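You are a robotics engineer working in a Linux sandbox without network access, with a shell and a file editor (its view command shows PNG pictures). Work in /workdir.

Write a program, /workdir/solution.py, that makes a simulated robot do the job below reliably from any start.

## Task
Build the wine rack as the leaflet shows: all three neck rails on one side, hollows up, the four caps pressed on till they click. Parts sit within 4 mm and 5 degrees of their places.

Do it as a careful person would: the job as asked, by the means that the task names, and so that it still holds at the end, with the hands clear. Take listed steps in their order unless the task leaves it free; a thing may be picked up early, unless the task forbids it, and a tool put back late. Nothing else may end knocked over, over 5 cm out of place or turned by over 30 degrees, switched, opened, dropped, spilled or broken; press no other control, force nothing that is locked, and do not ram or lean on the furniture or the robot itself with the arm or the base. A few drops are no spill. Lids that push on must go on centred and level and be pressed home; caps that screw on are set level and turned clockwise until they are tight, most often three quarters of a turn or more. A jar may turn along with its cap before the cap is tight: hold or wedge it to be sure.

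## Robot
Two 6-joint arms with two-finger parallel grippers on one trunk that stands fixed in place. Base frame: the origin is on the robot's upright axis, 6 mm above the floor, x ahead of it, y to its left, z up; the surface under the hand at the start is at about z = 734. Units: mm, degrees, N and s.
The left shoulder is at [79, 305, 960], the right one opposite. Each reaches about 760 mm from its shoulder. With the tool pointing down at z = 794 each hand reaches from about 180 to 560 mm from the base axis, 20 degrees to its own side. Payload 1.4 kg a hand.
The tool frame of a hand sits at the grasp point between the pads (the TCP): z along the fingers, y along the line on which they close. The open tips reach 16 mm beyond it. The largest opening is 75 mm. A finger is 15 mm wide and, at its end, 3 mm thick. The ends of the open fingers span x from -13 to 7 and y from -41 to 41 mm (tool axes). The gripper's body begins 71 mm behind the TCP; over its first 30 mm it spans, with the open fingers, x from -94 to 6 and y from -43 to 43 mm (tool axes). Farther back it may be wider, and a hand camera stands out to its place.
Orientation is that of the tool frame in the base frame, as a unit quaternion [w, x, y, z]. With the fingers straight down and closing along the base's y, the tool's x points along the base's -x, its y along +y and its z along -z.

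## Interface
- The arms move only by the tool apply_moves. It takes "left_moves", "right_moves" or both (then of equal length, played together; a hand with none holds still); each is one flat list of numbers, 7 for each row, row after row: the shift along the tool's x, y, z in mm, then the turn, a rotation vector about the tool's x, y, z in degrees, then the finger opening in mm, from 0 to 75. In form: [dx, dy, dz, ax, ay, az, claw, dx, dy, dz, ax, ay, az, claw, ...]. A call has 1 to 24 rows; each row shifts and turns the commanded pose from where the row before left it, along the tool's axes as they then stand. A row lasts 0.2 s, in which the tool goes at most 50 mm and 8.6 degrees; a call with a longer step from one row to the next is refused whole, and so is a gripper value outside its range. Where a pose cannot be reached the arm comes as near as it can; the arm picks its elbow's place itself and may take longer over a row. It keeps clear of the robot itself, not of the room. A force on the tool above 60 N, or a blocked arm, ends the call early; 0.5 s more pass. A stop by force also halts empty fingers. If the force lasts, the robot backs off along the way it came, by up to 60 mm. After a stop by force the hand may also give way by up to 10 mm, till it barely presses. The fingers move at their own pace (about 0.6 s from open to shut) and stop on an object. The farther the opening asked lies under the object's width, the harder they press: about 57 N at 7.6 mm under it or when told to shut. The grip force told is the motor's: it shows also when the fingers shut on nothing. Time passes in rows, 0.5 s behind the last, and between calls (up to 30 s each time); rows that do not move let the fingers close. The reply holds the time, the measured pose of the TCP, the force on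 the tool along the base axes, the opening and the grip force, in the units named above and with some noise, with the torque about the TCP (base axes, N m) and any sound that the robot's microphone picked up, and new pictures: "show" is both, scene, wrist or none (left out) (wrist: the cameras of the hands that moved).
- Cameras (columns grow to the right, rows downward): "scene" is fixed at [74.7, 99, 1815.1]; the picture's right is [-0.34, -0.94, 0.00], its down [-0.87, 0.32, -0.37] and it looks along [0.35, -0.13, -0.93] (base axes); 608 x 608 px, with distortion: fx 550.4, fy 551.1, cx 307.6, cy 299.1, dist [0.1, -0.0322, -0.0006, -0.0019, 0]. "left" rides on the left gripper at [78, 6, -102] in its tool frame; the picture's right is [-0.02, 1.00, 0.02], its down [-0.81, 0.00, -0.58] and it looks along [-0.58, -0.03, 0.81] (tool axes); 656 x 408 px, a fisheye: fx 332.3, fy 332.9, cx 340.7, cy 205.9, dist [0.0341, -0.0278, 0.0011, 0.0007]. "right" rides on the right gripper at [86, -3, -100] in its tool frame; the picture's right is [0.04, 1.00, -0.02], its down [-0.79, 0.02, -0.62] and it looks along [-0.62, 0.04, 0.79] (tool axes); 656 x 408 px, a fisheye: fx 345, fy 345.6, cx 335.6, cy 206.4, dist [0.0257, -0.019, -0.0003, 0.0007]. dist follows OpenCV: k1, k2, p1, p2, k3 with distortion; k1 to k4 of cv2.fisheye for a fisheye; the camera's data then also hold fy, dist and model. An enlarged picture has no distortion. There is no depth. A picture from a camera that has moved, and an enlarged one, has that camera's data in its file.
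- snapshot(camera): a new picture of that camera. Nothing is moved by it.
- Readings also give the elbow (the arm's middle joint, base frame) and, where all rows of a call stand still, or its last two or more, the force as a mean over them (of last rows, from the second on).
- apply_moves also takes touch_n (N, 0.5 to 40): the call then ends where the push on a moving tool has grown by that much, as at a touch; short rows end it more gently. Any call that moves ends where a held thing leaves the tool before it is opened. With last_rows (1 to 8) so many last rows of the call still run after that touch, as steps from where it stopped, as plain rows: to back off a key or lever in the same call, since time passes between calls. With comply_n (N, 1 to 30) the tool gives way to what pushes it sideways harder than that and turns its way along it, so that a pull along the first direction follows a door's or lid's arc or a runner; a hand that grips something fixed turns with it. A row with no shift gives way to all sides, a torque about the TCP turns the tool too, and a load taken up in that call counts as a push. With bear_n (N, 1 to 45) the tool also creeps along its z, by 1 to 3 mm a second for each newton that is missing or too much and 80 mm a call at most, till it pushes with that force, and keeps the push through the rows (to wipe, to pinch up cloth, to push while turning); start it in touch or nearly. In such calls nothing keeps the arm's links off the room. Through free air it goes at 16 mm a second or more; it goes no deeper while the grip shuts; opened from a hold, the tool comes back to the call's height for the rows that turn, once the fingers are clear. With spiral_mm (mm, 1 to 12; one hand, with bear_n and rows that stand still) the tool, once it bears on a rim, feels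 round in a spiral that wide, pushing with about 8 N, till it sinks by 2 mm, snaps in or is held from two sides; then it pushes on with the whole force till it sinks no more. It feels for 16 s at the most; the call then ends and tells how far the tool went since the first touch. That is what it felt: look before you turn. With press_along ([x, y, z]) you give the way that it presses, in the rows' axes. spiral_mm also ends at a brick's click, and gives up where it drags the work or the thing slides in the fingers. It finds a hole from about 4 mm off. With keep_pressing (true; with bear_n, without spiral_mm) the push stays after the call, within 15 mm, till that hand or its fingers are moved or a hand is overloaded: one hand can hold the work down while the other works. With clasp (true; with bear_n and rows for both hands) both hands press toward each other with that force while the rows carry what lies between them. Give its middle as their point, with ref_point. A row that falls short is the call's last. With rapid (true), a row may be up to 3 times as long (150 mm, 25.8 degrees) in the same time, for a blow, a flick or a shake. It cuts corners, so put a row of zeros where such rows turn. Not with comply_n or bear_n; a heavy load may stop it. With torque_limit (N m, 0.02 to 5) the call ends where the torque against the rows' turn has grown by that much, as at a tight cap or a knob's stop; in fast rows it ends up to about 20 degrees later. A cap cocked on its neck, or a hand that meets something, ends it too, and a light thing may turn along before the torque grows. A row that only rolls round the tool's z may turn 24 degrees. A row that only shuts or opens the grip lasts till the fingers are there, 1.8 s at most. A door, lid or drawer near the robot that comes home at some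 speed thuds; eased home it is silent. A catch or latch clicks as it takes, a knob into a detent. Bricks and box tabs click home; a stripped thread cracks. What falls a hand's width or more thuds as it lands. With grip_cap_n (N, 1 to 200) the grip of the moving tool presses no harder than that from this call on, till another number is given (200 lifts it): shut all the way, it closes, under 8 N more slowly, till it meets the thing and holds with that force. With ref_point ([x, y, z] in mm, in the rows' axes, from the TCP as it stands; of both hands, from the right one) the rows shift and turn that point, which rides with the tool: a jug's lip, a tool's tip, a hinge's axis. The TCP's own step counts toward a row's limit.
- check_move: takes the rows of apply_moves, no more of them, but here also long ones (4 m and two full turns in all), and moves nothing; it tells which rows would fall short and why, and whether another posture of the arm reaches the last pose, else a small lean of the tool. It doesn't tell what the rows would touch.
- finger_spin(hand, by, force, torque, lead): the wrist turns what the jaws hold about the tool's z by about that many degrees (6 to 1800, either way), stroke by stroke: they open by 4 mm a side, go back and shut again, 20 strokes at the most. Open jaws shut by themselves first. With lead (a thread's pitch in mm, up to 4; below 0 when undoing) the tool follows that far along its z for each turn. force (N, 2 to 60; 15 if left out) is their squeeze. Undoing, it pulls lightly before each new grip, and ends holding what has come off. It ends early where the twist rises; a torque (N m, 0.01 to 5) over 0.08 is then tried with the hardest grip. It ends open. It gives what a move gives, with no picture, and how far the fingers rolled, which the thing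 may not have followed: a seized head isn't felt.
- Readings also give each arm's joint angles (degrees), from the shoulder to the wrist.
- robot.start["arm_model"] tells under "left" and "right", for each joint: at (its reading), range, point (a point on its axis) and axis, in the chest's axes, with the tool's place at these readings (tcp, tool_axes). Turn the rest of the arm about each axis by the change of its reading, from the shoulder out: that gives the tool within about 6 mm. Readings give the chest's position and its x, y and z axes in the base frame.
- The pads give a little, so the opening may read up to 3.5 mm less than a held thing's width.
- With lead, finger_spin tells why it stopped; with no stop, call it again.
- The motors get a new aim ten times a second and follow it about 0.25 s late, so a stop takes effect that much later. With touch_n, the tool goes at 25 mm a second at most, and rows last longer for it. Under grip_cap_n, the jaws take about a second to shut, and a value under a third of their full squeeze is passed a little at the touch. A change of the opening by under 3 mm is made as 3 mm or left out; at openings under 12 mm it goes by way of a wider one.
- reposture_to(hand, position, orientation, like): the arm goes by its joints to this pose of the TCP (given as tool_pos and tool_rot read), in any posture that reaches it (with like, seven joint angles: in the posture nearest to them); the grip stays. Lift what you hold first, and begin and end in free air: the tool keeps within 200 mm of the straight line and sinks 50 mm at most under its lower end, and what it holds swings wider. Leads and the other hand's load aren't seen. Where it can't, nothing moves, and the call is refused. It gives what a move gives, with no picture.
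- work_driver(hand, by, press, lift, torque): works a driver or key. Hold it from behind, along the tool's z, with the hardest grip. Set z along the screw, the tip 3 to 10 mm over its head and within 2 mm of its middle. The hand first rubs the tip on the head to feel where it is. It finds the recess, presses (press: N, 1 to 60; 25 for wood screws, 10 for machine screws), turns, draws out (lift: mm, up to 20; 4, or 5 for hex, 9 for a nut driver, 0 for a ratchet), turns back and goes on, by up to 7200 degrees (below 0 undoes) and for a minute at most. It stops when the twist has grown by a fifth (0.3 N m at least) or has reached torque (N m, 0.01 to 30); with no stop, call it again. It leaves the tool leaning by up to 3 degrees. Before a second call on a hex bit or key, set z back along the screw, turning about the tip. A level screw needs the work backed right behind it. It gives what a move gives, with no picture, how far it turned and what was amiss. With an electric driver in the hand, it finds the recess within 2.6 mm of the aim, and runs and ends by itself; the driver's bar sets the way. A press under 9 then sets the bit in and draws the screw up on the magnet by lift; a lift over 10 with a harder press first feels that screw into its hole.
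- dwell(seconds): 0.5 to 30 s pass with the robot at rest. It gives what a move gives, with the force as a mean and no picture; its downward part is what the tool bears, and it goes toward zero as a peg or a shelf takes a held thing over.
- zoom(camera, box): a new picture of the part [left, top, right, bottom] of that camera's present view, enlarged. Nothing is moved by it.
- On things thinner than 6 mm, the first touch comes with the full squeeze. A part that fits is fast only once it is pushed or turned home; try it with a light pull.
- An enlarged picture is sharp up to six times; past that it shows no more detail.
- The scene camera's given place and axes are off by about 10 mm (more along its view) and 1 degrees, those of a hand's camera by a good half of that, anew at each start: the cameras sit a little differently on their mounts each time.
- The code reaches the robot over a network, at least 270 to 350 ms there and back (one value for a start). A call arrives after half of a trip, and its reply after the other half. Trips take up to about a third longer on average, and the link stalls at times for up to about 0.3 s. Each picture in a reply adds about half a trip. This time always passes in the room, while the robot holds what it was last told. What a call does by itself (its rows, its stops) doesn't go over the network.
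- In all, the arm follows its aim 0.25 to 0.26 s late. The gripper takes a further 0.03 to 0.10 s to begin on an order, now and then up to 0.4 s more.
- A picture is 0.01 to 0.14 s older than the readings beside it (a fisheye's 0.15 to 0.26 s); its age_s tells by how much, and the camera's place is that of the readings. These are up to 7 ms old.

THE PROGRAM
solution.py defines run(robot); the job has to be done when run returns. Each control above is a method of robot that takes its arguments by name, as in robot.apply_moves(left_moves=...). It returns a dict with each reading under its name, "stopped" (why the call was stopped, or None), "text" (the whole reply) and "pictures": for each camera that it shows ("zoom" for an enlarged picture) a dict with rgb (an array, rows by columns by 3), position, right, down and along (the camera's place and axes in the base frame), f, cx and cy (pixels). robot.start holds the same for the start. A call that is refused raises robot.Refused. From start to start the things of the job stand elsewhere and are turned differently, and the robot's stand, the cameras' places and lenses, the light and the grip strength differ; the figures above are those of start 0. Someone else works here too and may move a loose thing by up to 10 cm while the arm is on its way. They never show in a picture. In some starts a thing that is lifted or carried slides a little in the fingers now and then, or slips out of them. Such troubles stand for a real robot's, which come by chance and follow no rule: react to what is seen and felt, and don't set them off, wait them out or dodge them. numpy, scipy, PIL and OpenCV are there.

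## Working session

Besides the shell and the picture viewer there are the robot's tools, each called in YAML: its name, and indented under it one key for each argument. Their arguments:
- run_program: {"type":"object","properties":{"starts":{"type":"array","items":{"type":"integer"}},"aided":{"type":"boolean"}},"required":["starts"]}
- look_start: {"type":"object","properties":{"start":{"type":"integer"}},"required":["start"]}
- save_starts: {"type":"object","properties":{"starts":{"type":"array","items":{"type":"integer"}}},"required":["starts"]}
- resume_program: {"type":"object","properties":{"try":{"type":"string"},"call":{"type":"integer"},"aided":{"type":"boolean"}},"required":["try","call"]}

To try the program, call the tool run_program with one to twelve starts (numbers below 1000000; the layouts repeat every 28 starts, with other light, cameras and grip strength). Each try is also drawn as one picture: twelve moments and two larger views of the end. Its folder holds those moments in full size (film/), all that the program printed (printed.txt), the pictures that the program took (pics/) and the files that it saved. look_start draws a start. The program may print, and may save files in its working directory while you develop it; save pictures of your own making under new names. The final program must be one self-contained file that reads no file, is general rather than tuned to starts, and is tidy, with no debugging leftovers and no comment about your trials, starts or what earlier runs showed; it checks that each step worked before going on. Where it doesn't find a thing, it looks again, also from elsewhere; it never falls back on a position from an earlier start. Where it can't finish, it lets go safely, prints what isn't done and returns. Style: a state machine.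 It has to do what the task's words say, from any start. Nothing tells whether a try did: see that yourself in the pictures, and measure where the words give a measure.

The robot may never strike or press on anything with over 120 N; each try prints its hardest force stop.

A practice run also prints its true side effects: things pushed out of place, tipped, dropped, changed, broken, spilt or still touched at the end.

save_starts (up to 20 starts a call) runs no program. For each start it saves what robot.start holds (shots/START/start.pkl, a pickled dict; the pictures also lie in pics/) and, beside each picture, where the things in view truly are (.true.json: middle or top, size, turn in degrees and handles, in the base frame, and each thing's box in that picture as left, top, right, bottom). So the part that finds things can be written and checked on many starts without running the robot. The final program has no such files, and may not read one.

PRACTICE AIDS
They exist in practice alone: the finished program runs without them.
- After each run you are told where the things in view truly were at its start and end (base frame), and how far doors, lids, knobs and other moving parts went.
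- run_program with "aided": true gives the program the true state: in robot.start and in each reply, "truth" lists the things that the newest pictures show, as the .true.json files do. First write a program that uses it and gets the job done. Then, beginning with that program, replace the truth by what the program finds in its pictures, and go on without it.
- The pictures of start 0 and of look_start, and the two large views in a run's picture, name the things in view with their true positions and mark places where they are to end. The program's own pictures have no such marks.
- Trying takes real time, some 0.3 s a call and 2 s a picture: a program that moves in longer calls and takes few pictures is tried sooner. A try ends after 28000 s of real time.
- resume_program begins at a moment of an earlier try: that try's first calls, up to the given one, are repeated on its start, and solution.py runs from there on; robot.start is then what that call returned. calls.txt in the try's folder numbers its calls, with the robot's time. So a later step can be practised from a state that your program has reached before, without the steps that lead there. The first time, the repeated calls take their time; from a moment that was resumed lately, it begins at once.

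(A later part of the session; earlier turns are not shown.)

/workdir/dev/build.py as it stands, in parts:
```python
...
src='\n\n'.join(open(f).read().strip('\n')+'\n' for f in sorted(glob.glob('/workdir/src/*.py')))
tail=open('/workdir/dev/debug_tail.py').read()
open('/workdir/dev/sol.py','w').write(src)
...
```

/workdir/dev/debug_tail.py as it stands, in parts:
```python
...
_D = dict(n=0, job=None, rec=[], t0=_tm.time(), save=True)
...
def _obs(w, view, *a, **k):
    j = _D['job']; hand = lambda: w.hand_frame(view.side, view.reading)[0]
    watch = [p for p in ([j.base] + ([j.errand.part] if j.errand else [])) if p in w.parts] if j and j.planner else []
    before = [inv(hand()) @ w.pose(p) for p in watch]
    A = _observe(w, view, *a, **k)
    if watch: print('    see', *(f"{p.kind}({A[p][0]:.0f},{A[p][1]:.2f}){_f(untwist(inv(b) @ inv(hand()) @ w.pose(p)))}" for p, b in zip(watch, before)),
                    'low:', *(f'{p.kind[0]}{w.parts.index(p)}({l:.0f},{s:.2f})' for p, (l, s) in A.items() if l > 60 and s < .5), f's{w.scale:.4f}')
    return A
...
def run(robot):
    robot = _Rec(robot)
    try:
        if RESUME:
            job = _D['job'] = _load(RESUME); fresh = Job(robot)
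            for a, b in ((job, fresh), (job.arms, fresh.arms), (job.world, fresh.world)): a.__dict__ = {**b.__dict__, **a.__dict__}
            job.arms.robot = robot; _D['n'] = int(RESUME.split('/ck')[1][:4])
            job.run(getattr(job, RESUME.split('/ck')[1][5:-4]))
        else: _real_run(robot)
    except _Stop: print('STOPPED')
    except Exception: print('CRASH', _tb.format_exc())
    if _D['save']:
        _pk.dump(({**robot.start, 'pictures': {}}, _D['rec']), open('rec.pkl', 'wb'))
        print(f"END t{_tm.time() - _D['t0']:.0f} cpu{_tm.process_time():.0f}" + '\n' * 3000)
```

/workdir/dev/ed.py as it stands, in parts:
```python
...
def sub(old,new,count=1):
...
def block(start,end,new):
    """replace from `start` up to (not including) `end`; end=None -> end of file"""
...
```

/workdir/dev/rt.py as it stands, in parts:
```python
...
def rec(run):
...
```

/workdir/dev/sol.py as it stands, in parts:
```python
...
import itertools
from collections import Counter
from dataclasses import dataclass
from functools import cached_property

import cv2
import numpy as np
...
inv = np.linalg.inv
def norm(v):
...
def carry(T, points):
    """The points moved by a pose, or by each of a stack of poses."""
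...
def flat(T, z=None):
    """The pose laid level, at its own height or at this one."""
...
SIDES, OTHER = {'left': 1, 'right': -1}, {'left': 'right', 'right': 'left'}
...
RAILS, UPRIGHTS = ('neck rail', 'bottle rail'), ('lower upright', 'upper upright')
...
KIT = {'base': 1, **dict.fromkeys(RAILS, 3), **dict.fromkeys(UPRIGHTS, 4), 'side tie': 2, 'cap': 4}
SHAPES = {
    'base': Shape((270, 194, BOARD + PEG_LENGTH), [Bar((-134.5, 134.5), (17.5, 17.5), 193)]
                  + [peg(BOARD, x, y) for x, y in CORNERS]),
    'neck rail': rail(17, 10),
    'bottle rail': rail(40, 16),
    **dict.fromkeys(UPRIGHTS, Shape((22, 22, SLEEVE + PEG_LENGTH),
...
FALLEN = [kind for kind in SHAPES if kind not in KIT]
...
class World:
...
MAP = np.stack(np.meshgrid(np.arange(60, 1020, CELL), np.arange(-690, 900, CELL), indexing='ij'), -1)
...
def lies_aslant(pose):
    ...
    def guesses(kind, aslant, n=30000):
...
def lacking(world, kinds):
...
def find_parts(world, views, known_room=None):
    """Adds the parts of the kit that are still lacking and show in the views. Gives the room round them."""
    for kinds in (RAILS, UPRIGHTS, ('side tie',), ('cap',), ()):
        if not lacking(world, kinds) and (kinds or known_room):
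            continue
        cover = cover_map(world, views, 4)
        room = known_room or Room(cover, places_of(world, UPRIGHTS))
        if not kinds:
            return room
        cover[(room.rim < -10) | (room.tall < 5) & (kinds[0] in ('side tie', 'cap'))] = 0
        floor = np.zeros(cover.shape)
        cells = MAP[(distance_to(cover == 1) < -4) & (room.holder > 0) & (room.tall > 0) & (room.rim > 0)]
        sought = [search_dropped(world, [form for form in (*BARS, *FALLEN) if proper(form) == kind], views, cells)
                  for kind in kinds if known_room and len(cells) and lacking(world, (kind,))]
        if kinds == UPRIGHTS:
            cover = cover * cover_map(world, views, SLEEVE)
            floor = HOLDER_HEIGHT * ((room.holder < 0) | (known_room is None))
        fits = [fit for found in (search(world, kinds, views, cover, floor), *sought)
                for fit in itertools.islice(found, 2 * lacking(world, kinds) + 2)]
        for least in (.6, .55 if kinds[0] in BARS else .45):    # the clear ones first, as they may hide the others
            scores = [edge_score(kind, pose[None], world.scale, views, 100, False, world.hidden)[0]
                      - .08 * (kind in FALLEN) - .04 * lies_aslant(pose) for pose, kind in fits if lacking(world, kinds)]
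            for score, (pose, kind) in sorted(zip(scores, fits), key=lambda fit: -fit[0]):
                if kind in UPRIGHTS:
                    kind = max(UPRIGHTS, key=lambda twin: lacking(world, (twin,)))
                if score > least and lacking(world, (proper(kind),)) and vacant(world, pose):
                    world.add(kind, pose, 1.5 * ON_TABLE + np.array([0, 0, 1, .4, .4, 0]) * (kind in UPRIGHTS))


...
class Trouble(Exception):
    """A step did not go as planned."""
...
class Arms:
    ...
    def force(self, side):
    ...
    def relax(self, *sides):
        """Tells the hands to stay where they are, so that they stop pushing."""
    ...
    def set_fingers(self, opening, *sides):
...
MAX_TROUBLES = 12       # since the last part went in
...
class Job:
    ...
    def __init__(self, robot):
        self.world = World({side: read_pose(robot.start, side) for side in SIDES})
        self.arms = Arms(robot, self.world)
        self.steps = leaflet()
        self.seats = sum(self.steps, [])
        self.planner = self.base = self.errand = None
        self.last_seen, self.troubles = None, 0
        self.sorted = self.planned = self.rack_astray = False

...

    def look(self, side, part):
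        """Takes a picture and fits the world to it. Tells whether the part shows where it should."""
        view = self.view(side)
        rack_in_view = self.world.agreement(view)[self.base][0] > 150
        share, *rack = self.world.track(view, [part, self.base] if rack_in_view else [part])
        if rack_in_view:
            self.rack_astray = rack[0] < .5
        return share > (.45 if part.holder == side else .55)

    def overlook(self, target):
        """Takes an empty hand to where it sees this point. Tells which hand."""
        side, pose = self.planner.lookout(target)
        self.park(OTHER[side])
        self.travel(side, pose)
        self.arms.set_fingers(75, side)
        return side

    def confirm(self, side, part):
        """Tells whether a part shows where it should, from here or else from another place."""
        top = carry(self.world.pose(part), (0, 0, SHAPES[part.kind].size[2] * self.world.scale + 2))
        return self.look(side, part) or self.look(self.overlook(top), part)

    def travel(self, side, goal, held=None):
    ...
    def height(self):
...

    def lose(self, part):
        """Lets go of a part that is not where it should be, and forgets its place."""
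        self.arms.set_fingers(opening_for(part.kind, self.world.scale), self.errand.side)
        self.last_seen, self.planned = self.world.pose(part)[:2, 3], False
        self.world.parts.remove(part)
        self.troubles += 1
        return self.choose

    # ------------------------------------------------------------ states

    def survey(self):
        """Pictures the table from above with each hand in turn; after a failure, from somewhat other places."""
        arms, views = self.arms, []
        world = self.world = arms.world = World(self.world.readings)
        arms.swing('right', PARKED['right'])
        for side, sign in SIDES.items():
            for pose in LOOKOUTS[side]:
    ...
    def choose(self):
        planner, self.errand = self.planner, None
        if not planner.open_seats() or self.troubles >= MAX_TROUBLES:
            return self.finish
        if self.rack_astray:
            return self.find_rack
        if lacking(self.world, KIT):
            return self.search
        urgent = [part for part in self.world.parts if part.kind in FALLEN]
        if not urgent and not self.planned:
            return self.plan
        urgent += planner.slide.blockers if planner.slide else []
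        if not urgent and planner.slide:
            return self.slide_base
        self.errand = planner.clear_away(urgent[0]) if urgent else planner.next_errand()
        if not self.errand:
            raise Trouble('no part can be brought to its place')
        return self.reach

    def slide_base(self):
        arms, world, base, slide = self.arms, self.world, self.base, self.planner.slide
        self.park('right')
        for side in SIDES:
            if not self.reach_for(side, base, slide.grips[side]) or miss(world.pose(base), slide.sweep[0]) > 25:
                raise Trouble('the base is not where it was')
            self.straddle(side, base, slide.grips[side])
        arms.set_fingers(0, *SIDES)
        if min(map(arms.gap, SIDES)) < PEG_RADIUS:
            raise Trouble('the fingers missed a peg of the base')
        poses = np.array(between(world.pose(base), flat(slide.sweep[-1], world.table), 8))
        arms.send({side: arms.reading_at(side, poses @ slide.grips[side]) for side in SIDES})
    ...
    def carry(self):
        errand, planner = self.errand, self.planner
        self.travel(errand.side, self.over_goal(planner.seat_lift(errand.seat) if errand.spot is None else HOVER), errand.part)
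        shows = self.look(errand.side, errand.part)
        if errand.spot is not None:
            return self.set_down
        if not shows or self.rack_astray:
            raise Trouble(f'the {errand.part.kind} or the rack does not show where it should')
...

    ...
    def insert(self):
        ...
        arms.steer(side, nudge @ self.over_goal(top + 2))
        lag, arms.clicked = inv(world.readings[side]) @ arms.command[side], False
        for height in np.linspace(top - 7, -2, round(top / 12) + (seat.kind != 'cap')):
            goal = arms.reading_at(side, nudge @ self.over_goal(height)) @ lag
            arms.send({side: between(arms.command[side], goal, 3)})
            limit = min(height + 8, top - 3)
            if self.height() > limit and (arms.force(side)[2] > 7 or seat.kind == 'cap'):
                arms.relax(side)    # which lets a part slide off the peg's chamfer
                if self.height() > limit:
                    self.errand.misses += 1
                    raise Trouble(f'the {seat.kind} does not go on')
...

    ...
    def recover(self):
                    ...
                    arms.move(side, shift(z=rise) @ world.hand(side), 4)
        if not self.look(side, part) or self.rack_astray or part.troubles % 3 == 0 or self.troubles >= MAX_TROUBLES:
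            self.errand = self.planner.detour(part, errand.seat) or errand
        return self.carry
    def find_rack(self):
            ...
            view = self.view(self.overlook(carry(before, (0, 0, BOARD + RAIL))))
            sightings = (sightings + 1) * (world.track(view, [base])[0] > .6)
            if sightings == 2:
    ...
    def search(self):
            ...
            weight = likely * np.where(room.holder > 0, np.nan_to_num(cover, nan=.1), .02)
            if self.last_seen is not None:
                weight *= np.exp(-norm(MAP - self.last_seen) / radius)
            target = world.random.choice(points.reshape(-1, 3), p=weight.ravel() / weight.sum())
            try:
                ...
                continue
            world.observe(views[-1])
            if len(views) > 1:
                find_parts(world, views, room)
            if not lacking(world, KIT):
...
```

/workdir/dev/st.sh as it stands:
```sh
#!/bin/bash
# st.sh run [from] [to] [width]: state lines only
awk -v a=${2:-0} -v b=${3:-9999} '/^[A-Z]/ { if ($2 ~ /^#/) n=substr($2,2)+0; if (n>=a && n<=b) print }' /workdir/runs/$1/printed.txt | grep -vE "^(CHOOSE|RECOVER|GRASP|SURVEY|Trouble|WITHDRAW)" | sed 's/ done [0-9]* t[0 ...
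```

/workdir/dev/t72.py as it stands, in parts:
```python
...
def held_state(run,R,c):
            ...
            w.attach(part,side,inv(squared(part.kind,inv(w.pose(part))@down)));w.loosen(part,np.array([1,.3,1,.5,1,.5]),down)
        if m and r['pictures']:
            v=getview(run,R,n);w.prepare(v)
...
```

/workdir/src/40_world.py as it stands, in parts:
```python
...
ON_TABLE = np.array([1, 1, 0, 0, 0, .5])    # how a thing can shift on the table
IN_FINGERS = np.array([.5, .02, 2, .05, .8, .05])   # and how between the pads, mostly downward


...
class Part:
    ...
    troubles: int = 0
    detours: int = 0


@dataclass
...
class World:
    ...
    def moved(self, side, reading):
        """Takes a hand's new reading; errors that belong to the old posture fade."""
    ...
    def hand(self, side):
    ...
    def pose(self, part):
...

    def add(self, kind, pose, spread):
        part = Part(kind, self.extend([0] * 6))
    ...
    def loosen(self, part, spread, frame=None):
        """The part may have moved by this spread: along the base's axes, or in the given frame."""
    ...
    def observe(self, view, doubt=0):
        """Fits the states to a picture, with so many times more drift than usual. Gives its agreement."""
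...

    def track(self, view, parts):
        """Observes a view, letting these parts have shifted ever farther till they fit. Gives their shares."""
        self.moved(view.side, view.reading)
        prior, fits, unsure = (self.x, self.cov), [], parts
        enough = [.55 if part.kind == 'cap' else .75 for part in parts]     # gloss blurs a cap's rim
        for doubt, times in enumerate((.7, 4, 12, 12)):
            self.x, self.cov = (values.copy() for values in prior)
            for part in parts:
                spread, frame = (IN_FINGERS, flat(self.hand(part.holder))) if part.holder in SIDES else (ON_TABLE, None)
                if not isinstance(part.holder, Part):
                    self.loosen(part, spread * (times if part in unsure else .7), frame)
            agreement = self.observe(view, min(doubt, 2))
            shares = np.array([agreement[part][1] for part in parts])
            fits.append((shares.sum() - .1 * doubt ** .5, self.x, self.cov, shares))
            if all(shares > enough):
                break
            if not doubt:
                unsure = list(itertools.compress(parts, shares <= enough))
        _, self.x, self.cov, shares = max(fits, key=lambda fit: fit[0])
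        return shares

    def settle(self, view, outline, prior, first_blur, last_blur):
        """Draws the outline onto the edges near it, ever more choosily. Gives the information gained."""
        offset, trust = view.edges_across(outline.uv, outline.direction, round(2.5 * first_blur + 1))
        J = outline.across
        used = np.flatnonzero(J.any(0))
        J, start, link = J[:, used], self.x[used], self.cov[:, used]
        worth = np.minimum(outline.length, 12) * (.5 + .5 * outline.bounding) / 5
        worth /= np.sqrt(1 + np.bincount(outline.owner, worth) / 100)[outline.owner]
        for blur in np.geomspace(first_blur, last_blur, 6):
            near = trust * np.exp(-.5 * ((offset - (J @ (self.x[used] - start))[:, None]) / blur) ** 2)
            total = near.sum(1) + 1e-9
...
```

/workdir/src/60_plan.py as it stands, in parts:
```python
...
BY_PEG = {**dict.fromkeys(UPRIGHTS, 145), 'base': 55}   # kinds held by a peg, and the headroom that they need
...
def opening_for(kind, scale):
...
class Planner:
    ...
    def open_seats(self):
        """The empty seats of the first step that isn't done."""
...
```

```bash
cd /workdir/dev; cat > e6.py <<'EOF'
from ed import *
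sub('''IN_FINGERS = np.array([.5, .02, 2, .05, .8, .05])   # and how between the pads, mostly downward
''','''IN_FINGERS = np.array([.5, .05, 2, .1, .3, .1])     # and how between the pads, mostly downward

# Ever bolder guesses at how a part has shifted since the last picture.
Guess = namedtuple('Guess', 'handicap spread sunk drift', defaults=(0, 0))
PUSHES = [Guess(0, .7 * ON_TABLE), Guess(.1, 4 * ON_TABLE, drift=1)] + 2 * [Guess(.15, 12 * ON_TABLE, drift=2)]
SLIPS = [Guess(0, .7 * IN_FINGERS), *(Guess(.02 + mm / 400, (.7 + mm / 12) * IN_FINGERS, mm) for mm in (4, 7, 11, 16)),
         Guess(.17, 12 * IN_FINGERS * (1, 1, 1, 1, 3, 1))]
''')
sub('from collections import Counter','from collections import Counter, namedtuple')
sub('''    detours: int = 0
''','''    detours: int = 0
    doubt: float = 0    # grows while it doesn't show where it should; from 1 on it is looked for
''')
block('    def track(self, view, parts):','    def settle(','''    def track(self, view, parts):
        """Observes a view, letting each of these parts have shifted ever farther till it fits. Gives the agreement."""
        self.moved(view.side, view.reading)
        prior = self.x, self.cov

        def fit(guesses):
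            self.x, self.cov = (values.copy() for values in prior)
            for part, guess in guesses.items():
                if not isinstance(part.holder, Part):
                    self.x[part.states][:3] -= guess.sunk * self.pose(part)[2, :3]
                    self.loosen(part, guess.spread, flat(self.hand(part.holder)) if part.holder in SIDES else None)
            agreement = self.observe(view, max((guess.drift for guess in guesses.values()), default=0))
            score = sum(agreement[part][1] - guess.handicap for part, guess in guesses.items())
            return SimpleNamespace(score=score, guesses=guesses, agreement=agreement, states=(self.x, self.cov))

        options = {part: SLIPS if part.holder in SIDES else PUSHES for part in parts}
        best = fit({part: options[part][0] for part in parts})
        for part in parts:
            enough = .55 if part.kind == 'cap' else .85 if part.kind in RAILS and part.holder in SIDES else .75
            for guess in options[part][1:]:
                if best.agreement[part][1] < enough:
                    best = max(best, fit({**best.guesses, part: guess}), key=lambda trial: trial.score)
        self.x, self.cov = best.states
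        for part, (length, share) in best.agreement.items():
            if part.holder != 'table' or part.kind in BY_PEG or share > .6 and length > 60:
                part.doubt = 0
            elif share < .35:
                part.doubt += length / 200
        return best.agreement

''')
sub('from functools import cached_property\n','from functools import cached_property\nfrom types import SimpleNamespace\n')
block('    def look(self, side, part):','    def overlook(','''    def look(self, side, part, wary=False):
        """Takes a picture and fits the world to it. Tells whether the part shows where it should.

        A rail that sits askew in the fingers would jam on its pegs, so a wary look asks more of one.
        """
        view = self.view(side)
        rack_in_view = self.world.agreement(view)[self.base][0] > 150
        agreement = self.world.track(view, [self.base, part] if rack_in_view else [part])
        if rack_in_view:
            self.rack_astray = agreement[self.base][1] < .5
        return agreement[part][1] > (.7 if wary and part.kind in RAILS else .45 if part.holder == side else .55)

''')
sub('''        top = carry(self.world.pose(part), (0, 0, SHAPES[part.kind].size[2] * self.world.scale + 2))
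        return self.look(side, part) or self.look(self.overlook(top), part)
''','''        return self.look(side, part) or self.look(self.overlook(self.world.top(part)), part)
''')
sub('''    def add(self, kind, pose, spread):''','''    def top(self, part):
        return carry(self.pose(part), (0, 0, SHAPES[part.kind].size[2] * self.scale + 2))

    def add(self, kind, pose, spread):''')
block('    def lose(self, part):','    # ------------------------------------------------------------ states','''    def forget(self, part):
        """Has a part that is not where it should be searched for."""
        self.last_seen.append(self.world.pose(part)[:2, 3])
        self.world.parts.remove(part)
        self.planned = False
        self.troubles += 1
        return self.choose

    def lose(self, part):
        self.arms.set_fingers(opening_for(part.kind, self.world.scale), self.errand.side)
        return self.forget(part)

''')
sub('self.last_seen, self.troubles = None, 0','self.last_seen, self.troubles = [], 0')
sub('''        if lacking(self.world, KIT):
            return self.search
        urgent = [part for part in self.world.parts if part.kind in FALLEN]
''','''        if any(part.doubt >= 1 for part in self.world.parts):
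            return self.check
        if lacking(self.world, KIT):
            return self.search
        loose, self.last_seen = [part for part in self.world.parts[1:] if part.holder == 'table'], []
        urgent = [part for part in loose if part.kind in FALLEN or lies_aslant(part.anchor)]
''')
sub('''        if not self.errand:
            raise Trouble('no part can be brought to its place')
        return self.reach
''','''        if not self.errand:
            due = [seat.kind for seat in planner.open_seats()]
            self.world.random.choice(urgent[:1] or [part for part in loose if part.kind in due]).doubt = 1
            raise Trouble('no part can be brought to its place')
        return self.reach

    def check(self):
        """Takes a close look at the loose part that is most in doubt."""
        part = max(self.world.parts, key=lambda part: part.doubt)
        self.troubles += .5
        part.doubt = 0
        shows = self.confirm(self.overlook(self.world.top(part)), part)
        part.doubt = 0
        return self.choose if shows else self.forget(part)
''')
sub('''        shows = self.look(errand.side, errand.part)
''','''        shows = self.look(errand.side, errand.part, wary=errand.part.troubles < 2)
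''')
sub('''if not self.look(side, part) or self.rack_astray or part.troubles % 3 == 0 or self.troubles >= MAX_TROUBLES:
''','''shows = self.look(side, part, wary=True) and not self.rack_astray
        if not shows or part.troubles % 3 == 0 or self.troubles >= MAX_TROUBLES:
''')
sub('''(world.track(view, [base])[0] > .6)''','''(world.track(view, [base])[base][1] > .6)''')
sub('''            if self.last_seen is not None:
                weight *= np.exp(-norm(MAP - self.last_seen) / radius)
''','''            if self.last_seen:
                weight *= sum(np.exp(-norm(MAP - place) / radius) for place in self.last_seen)
''')
sub('''            world.observe(views[-1])
            if len(views) > 1:
''','''            world.track(views[-1], [])
            if any(part.doubt >= 1 for part in world.parts):
                return self.check
            if len(views) > 1:
''')
sub('''        lag, arms.clicked = inv(world.readings[side]) @ arms.command[side], False
''','''        start, lag, arms.clicked = world.pose(part), inv(world.readings[side]) @ arms.command[side], False
''')
sub('''            limit = min(height + 8, top - 3)
            if self.height() > limit and (arms.force(side)[2] > 7 or seat.kind == 'cap'):
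                arms.relax(side)    # which lets a part slide off the peg's chamfer
                if self.height() > limit:
''','''            limit, strayed = min(height + 8, top - 3), norm((world.pose(part) - start)[:2, 3]) > 5.5
            if strayed or self.height() > limit and (arms.force(side)[2] > 7 or seat.kind == 'cap'):
                arms.relax(side)    # which lets a part slide off the peg's chamfer
                if strayed or self.height() > limit:
''')
sub('''                    world.add(kind, pose, 1.5 * ON_TABLE + np.array([0, 0, 1, .4, .4, 0]) * (kind in UPRIGHTS))
''','''                    uneven = 2.5 if lies_aslant(pose) else kind in UPRIGHTS
                    world.add(kind, pose, 1.5 * ON_TABLE + uneven * np.array([0, 0, 1, .4, .4, 0]))
''')
EOF
python e6.py; python build.py
cat > t75.py <<'EOF'
# new track on the recorded in-hand slides
from t72 import *
for a in '028_192:327 032_196:303 032_203:275 032_204:76 032_205:125 033_201:356 033_201:384 033_201:447 033_213:157 037_210:163 037_218:608 037_221:359 037_219:230'.split():
    run,c=a.split(':');run=run.replace('_','_start');R=rec(run);c=min(n for n in R if n>int(c) and R[n][3]['pictures'])
    try: j,w,part,v=held_state(run,R,c)
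    except Exception as e: print(a,repr(e));continue
    x0=w.x.copy();A=w.track(v,[j.base,part]);print(a,c,f'{A[part][1]:.2f} {(w.x-x0)[part.states][[0,2,4]].round(1)} base {A[j.base][1]:.2f}',[round(p.doubt,1) for p in w.parts if p.doubt])
EOF
python t75.py; cat t59.py | head -30; cat t64.sh
```

```text
028_192:327 331 0.74 [-0.2 -0.3  0. ] base 0.96 []
032_196:303 307 0.97 [0.3 0.4 0.1] base 0.80 []
032_203:275 283 0.97 [ 1.   1.6 -2. ] base 0.94 []
032_204:76 78 0.99 [  2.4 -14.9  -0.1] base 0.94 []
032_205:125 129 0.99 [ 0.6 -4.1 -0.3] base 0.98 []
033_201:356 360 0.64 [ 0.7 -6.2  0.2] base 0.92 []
033_201:384 387 0.75 [-0.2 -2.2 -0. ] base 0.93 []
033_201:447 450 0.88 [-0.3 -4.5 -0. ] base 0.95 []
033_213:157 160 0.89 [ 0.4 -7.4 -0.5] base 0.94 []
037_210:163 167 0.62 [ 0.  -6.8 -0.4] base 0.94 []
037_218:608 611 0.96 [ 0.3 -4.6 -0.1] base 0.96 []
037_221:359 362 0.99 [ 0.3 -4.  -0.3] base 0.95 []
037_219:230 234 0.98 [-0.1 -1.9  0. ] base 0.99 []
from rt import *
import sys,time
for run in sum((runs(p) for p in sys.argv[1:]),[]):
    t=time.time();w,room,R=resurvey(run)
    if not w: print(run,'NO BASE');continue
    sort_uprights(w)
    T,s=truth(int(run.split('start')[1]))
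    near=[min(w.parts,key=lambda p:norm((w.pose(p)-t_)[:2,3])) for k,t_ in T]
    d=max(norm((w.pose(p)-t_)[:2,3]) for p,(k,t_) in zip(near,T))
    print(run,len(w.parts),lacking(w,KIT),gauge(w,run),d.round(1),''.join(p.kind[0] for p in near),f'{time.time()-t:.0f}s',flush=True)
(python t64.py 037_214:306 033_201:631 036_199:57 036_199:153 035_208:54 037_214:288 > o1.txt 2>&1 &  python t64.py 036_206:56 036_206:147 036_211:81 036_213:60 037_221:198 036_199:123 037_210:120 037_218:148 > o2.txt 2>&1; wait); cat o1.txt o2.txt | tr -s ' ' | cut -c1-180
```

```bash
cd /workdir/dev; (python t59.py 037 > o1.txt 2>&1 & python t59.py 033 > o2.txt 2>&1; wait); cat o1.txt o2.txt | tr -s ' ' | cut -c1-120
```

```text
037_start210 21 0 [-1.15 -1.21 1.96 -0.02] 2.7 bnbllllnbuuuunbs 45s
037_start212 21 0 [-0.29 0.64 0.5 -0.01] 1.0 bnbllllnbuuuunbs 45s
037_start214 21 0 [-0.24 0.71 0.89 -0.03] 1.2 bnbllllnbuuuunbs 46s
037_start215 21 0 [0.02 0.27 0.02 0.03] 0.9 bnbllllnbuuuunbs 46s
037_start216 21 0 [-1.31 0.31 1.26 0.09] 2.5 bnbllllnbuuuunbs 47s
037_start217 21 0 [-0.51 0.37 1.58 -0.03] 1.7 bnbllllnbuuuunbs 45s
037_start218 21 0 [-1.42 1.03 1.66 -0.01] 2.5 bnbllllnbuuuunbs 47s
037_start219 21 0 [ 0.93 0.53 -0.19 -0.19] 2.6 bnbllllnbuuuunbs 48s
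037_start220 21 0 [-1.32 0.4 1.68 0.06] 2.3 bnbllllnbuuuunbs 48s
037_start221 21 0 [-0.2 0.36 0.63 -0.09] 1.6 bnbllllnbuuuunbs 47s
033_start200 21 0 [ 0.04 1.98 0.99 -0.01] 2.4 bnbllllnbuuuunbs 43s
033_start201 21 0 [-0.92 -0.21 1.26 -0.03] 1.5 bnbllllnbuuuunbs 44s
033_start206 21 0 [-0.64 0.99 0.71 -0.03] 2.2 bnbllllnbuuuunbs 46s
033_start207 21 0 [-0.88 0.39 1.19 0.04] 2.0 bnbllllnbuuuunbs 47s
033_start208 21 0 [-0.68 0.36 0.25 -0.03] 1.4 bnbllllnbuuuunbs 46s
033_start209 21 0 [-1.23 1.01 0.73 0.08] 2.6 bnbllllnbuuuunbs 45s
033_start210 21 0 [-1.13 -0.96 1.72 0.08] 2.7 bnbllllnbuuuunbs 46s
033_start211 21 0 [-0.48 0.01 0.59 0. ] 0.9 bnbllllnbuuuunbs 49s
033_start212 21 0 [-0.3 0.74 0.44 0. ] 1.2 bnbllllnbuuuunbs 48s
033_start213 21 0 [-0.88 -0.11 0.4 0.01] 1.5 bnbllllnbuuuunbs 46s
```

```bash
cd /workdir/dev; python - <<'EOF'
s=open('debug_tail.py').read()
s=s.replace("            job.arms.robot = robot; _D['n']","            if not isinstance(job.last_seen, list): job.last_seen = [] if job.last_seen is None else [job.last_seen]\n            job.arms.robot = robot; _D['n']")
s=s.replace("f's{w.scale:.4f}')","f's{w.scale:.4f}', *(f'D{w.parts.index(p)}={p.doubt:.1f}' for p in w.parts if p.doubt > .3))")
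open('debug_tail.py','w').write(s)
EOF
ls ../runs/037_start214/ | grep -E 'ck0(2[89]|3[01])' | tr '\n' ' '; bash st.sh 037_start215 0 2000 150 | grep -v -E '^(GRASP|CARRY|RELEASE|WITHDRAW|SET_DOWN|CHOOSE|INSERT)' | head -24; cat build.py
```

```text
ck0285_recover.pkl ck0288_choose.pkl ck0288_search.pkl ck0293_choose.pkl ck0296_grasp.pkl ck0303_recover.pkl ck0306_choose.pkl ck0306_search.pkl PLAN #38 
REACH #38 left neck rail cost 31 tilt -8 lean -32 at [3.6 -3.0 25.3] from [188.9 266.0 743.9] to spot [559.2 108.2 743.9]
REACH #62 right side tie cost 1 tilt 5 lean 0 at [-2.5 0.0 19.0] from [385.6 -265.8 743.9] to spot [380.4 -206.3 743.9]
REACH #84 left cap cost 4 tilt 40 lean 0 at [-7.3 0.0 18.6] from [655.2 50.0 744.2] to spot [280.1 -219.5 744.2]
SEARCH #91 
TROUBLE no part can be brought to its place ['choose']
FINISH #119 
REPORT #122 
Not fitted: 3 x neck rail, 3 x bottle rail, 4 x lower upright, 4 x upper upright, 2 x side tie, 4 x cap
END t509 cpu76
"""build.py            -> dev/sol.py only
build.py final      -> solution.py
build.py dbg [RESUME=path] [STOP=expr of job,name,done]"""
import glob,sys
src='\n\n'.join(open(f).read().strip('\n')+'\n' for f in sorted(glob.glob('/workdir/src/*.py')))
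tail=open('/workdir/dev/debug_tail.py').read()
open('/workdir/dev/sol.py','w').write(src)
open('/workdir/dev/soldbg.py','w').write(src+'\n\n'+tail)
for a in sys.argv[2:]:
    k,v=a.split('=',1)
    if k=='RESUME': tail=tail.replace('RESUME = None',f"RESUME = '/workdir/runs/{v}'")
    if k=='STOP': tail=tail.replace('STOP = None',f'STOP = lambda job, name, done: {v}')
    if k=='EXTRA': src+='\n\n'+open(v).read()
if len(sys.argv)>1: open('/workdir/solution.py','w').write(src if sys.argv[1]=='final' else src+'\n\n'+tail)
```

```bash
cd /workdir/dev; ls ../runs | tail -3; ls ../runs/037_start215 | grep ck | tr '\n' ' '; python build.py dbg RESUME=037_start214/ck0306_search.pkl 'STOP=name=="choose" and (done>=8 or _D["n"]>450)'; bash st.sh 037_start214 250 330 120 | tail -14
```

```text
037_start219
037_start220
037_start221
ck0038_choose.pkl ck0042_grasp.pkl ck0055_set_down.pkl ck0062_choose.pkl ck0069_grasp.pkl ck0077_set_down.pkl ck0084_choose.pkl ck0091_choose.pkl ck0091_search.pkl ck0097_choose.pkl ck0097_recover.pkl ck0099_choose.pkl ck0099_recover.pkl ck0101_choose.pkl ck0101_recover.pkl ck0103_choose.pkl ck0103_recover.pkl ck0105_choose.pkl ck0105_recover.pkl ck0107_choose.pkl ck0107_recover.pkl ck0109_choose.pkl ck0109_recover.pkl ck0111_choose.pkl ck0111_recover.pkl ck0113_choose.pkl ck0113_recover.pkl ck0115_choose.pkl ck0115_recover.pkl ck0117_choose.pkl ck0117_recover.pkl ck0119_choose.pkl ck0119_finish.pkl CARRY #255 
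INSERT #257 
RELEASE #267 
REACH #272 left neck rail cost 1 tilt 5 lean 0 at [-4.4 0.0 22.6] from [343.2 434.3 732.5] to seat [415.8 125.5 854.1]
CARRY #284 
TROUBLE stopped in row 6 (left hand): the held thing left the tool; the commanded pose is now the measured one ['carry',
SEARCH #288 
PLAN #293 
REACH #293 left neck rail cost 1 tilt 5 lean 0 at [-4.4 0.0 22.6] from [370.3 420.8 732.5] to seat [415.8 125.5 854.1]
CARRY #302 
TROUBLE stopped in row 7 (left hand): the held thing left the tool; the commanded pose is now the measured one ['carry',
SEARCH #306 
TROUBLE a part is not to be seen ['search']
```

```bash
cd /workdir/dev; grep -m1 'CHOOSE #306' ../runs/037_start214/printed.txt; python build.py dbg RESUME=037_start214/ck0306_search.pkl 'STOP=name=="choose" and (done>=8 or _D["n"]>480)'
```

```text
CHOOSE #306 done 6 t895 
```

resume_program:
  try: "037_start214"
  call: 306

```text
start 214: the program ran to its end; ended at 953 s after 81 calls; force stops 0; side effects: the hand isn't clear of rack body; picture: runs/038_start214/film.png
truly, at the start (base frame, mm): wine rack base middle [430.0, 109.0, 769.0], turned -88.0 degrees; neck rail middle [533.0, 414.0, 749.0], turned 68.0 degrees; bottle rail middle [456.0, 435.0, 749.0], turned -106.0 degrees; rack upright middle [504.0, -105.0, 803.0], turned 152.0 degrees; rack upright middle [485.0, -179.0, 803.0], turned -126.0 degrees; rack upright middle [494.0, -232.0, 803.0], turned 8.0 degrees; rack upright middle [475.0, -263.0, 803.0], turned -93.0 degrees; neck rail middle [343.0, 435.0, 749.0], turned -95.0 degrees; bottle rail middle [609.0, 345.0, 749.0], turned -96.0 degrees; rack upright middle [558.0, -118.0, 803.0], turned -173.0 degrees; rack upright middle [535.0, -153.0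, 803.0], turned -151.0 degrees; rack upright middle [546.0, -198.0, 803.0], turned -125.0 degrees; rack upright middle [546.0, -280.0, 803.0], turned 86.0 degrees; neck rail middle [392.0, 416.0, 749.0], turned -95.0 degrees; bottle rail middle [278.0, 383.0, 749.0], turned -99.0 degrees; side tie middle [253.0, -180.0, 738.0], turned -98.0 degrees
truly, at the end (base frame, mm): wine rack base middle [338.0, 108.0, 769.0], turned -77.0 degrees; neck rail middle [416.0, 126.0, 870.0], turned -77.0 degrees; bottle rail middle [456.0, 435.0, 749.0], turned -106.0 degrees; rack upright middle [391.0, 235.0, 847.0], turned -165.0 degrees; rack upright middle [440.0, 17.0, 847.0], turned -100.0 degrees; rack upright middle [235.0, 199.0, 847.0], turned 17.0 degrees; rack upright middle [285.0, -18.0, 847.0], turned -30.0 degrees; neck rail middle [359.0, 465.0, 749.0], turned -100.0 degrees; bottle rail middle [260.0, 91.0, 766.0], turned 103.0 degrees; rack upright middle [558.0, -118.0, 803.0], turned -173.0 degrees; rack upright middle [535.0, -152.0, 803.0], turned -151.0 degrees; rack upright middle [546.0, -198.0, 803.0], turned -125.0 degrees; rack upright middle [546.0, -280.0, 803.0], turned 86.0 degrees; neck rail middle [416.0, 126.0, 766.0], turned 103.0 degrees; bottle rail middle [260.0, 91.0, 870.0], turned 103.0 degrees; side tie middle [253.0, -180.0, 738.0], turned -98.0 degrees
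```

```bash
cd /workdir/dev; bash st.sh 038_start214 0 2000 170 | head -30; grep -n 'D[0-9]*=' ../runs/038_start214/printed.txt | head -5 | cut -c1-200; python build.py dbg RESUME=037_start215/ck0062_choose.pkl 'STOP=name=="choose" and (done>=1 or _D["n"]>330)'
```

```text
SEARCH #306 
REACH #312 left neck rail cost 1 tilt 10 lean 0 at [-4.6 0.0 22.2] from [402.8 412.3 747.2] to spot [357.6 464.6 732.5]
CARRY #321 
SET_DOWN #323 
RELEASE #326 
PLAN #330 
REACH #330 left neck rail cost 1 tilt 5 lean 0 at [-4.4 0.0 22.6] from [533.0 413.7 732.5] to seat [415.9 125.6 854.1]
CARRY #341 
INSERT #344 
RELEASE #353 
REACH #358 left bottle rail cost 1 tilt 5 lean 0 at [-4.4 0.0 22.6] from [278.1 382.3 732.5] to seat [261.2 90.2 854.1]
CARRY #368 
INSERT #372 
RELEASE #382 
STOPPED
END t792 cpu19
```

resume_program:
  try: "037_start215"
  call: 62

```text
start 215: the program ran to its end; ended at 702 s after 164 calls; force stops 0; side effects: the hand isn't clear of rack neck; picture: runs/039_start215/film.png
truly, at the start (base frame, mm): wine rack base middle [340.0, 229.0, 782.0], turned -79.0 degrees; neck rail middle [188.0, 266.0, 761.0], turned 96.0 degrees; bottle rail middle [398.0, 542.0, 761.0], turned -87.0 degrees; rack upright middle [392.0, 35.0, 817.0], turned 68.0 degrees; rack upright middle [409.0, -24.0, 817.0], turned 150.0 degrees; rack upright middle [431.0, -64.0, 817.0], turned 74.0 degrees; rack upright middle [443.0, -142.0, 817.0], turned -148.0 degrees; neck rail middle [329.0, 571.0, 761.0], turned -79.0 degrees; bottle rail middle [174.0, 559.0, 761.0], turned -67.0 degrees; rack upright middle [455.0, 54.0, 817.0], turned -71.0 degrees; rack upright middle [470.0, -22.0, 817.0], turned -4.0 degrees; rack upright middle [472.0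, -67.0, 817.0], turned -67.0 degrees; rack upright middle [485.0, -124.0, 817.0], turned 117.0 degrees; neck rail middle [458.0, 492.0, 761.0], turned -80.0 degrees; bottle rail middle [274.0, 523.0, 761.0], turned 101.0 degrees; side tie middle [250.0, -57.0, 749.0], turned -88.0 degrees
truly, at the end (base frame, mm): wine rack base middle [340.0, 229.0, 782.0], turned -79.0 degrees; neck rail middle [420.0, 245.0, 779.0], turned 101.0 degrees; bottle rail middle [398.0, 542.0, 761.0], turned -87.0 degrees; rack upright middle [392.0, 35.0, 817.0], turned 68.0 degrees; rack upright middle [409.0, -24.0, 817.0], turned 150.0 degrees; rack upright middle [431.0, -64.0, 817.0], turned 74.0 degrees; rack upright middle [443.0, -142.0, 817.0], turned -148.0 degrees; neck rail middle [329.0, 571.0, 761.0], turned -79.0 degrees; bottle rail middle [174.0, 559.0, 761.0], turned -67.0 degrees; rack upright middle [455.0, 54.0, 817.0], turned -71.0 degrees; rack upright middle [470.0, -22.0, 817.0], turned -4.0 degrees; rack upright middle [472.0, -67.0, 817.0], turned -67.0 degrees; rack upright middle [485.0, -124.0, 817.0], turned 117.0 degrees; neck rail middle [458.0, 492.0, 761.0], turned -80.0 degrees; bottle rail middle [274.0, 523.0, 761.0], turned 101.0 degrees; side tie middle [250.0, -57.0, 749.0], turned -88.0 degrees
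```

```bash
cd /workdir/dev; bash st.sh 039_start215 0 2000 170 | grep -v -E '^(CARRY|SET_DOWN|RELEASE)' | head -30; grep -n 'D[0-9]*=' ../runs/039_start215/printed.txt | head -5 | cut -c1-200
```

```text
REACH #62 right side tie cost 1 tilt 5 lean 0 at [-2.5 0.0 19.0] from [385.6 -265.8 743.9] to spot [380.4 -206.3 743.9]
REACH #85 left cap cost 4 tilt 40 lean 0 at [-7.3 0.0 18.6] from [655.2 50.0 744.2] to spot [300.6 -210.9 744.2]
SEARCH #92 
CHECK #95 
SEARCH #101 
PLAN #116 
REACH #116 right neck rail cost 26 tilt 33 lean -16 at [102.3 -0.3 21.6] from [623.5 36.0 744.0] to spot [554.8 116.1 744.0]
REACH #143 left cap cost 9 tilt 44 lean 8 at [-2.7 7.4 19.0] from [655.6 50.1 744.0] to spot [314.8 -249.5 744.0]
REACH #175 left cap cost 1 tilt 20 lean 0 at [-5.0 0.0 19.6] from [489.4 145.4 744.0] to spot [240.2 -210.1 744.0]
REACH #197 left neck rail cost 4 tilt -10 lean 0 at [3.6 -0.0 24.1] from [556.4 114.3 744.0] to seat [420.2 244.4 762.4]
INSERT #211 
STOPPED
END t537 cpu82
```

```bash
cd /workdir/dev; python build.py dbg; rm -rf src_040; cp -r ../src src_040; df -h /workdir | tail -1
```

```text
/dev/vda        252G  9.1G   73G  12% /
```

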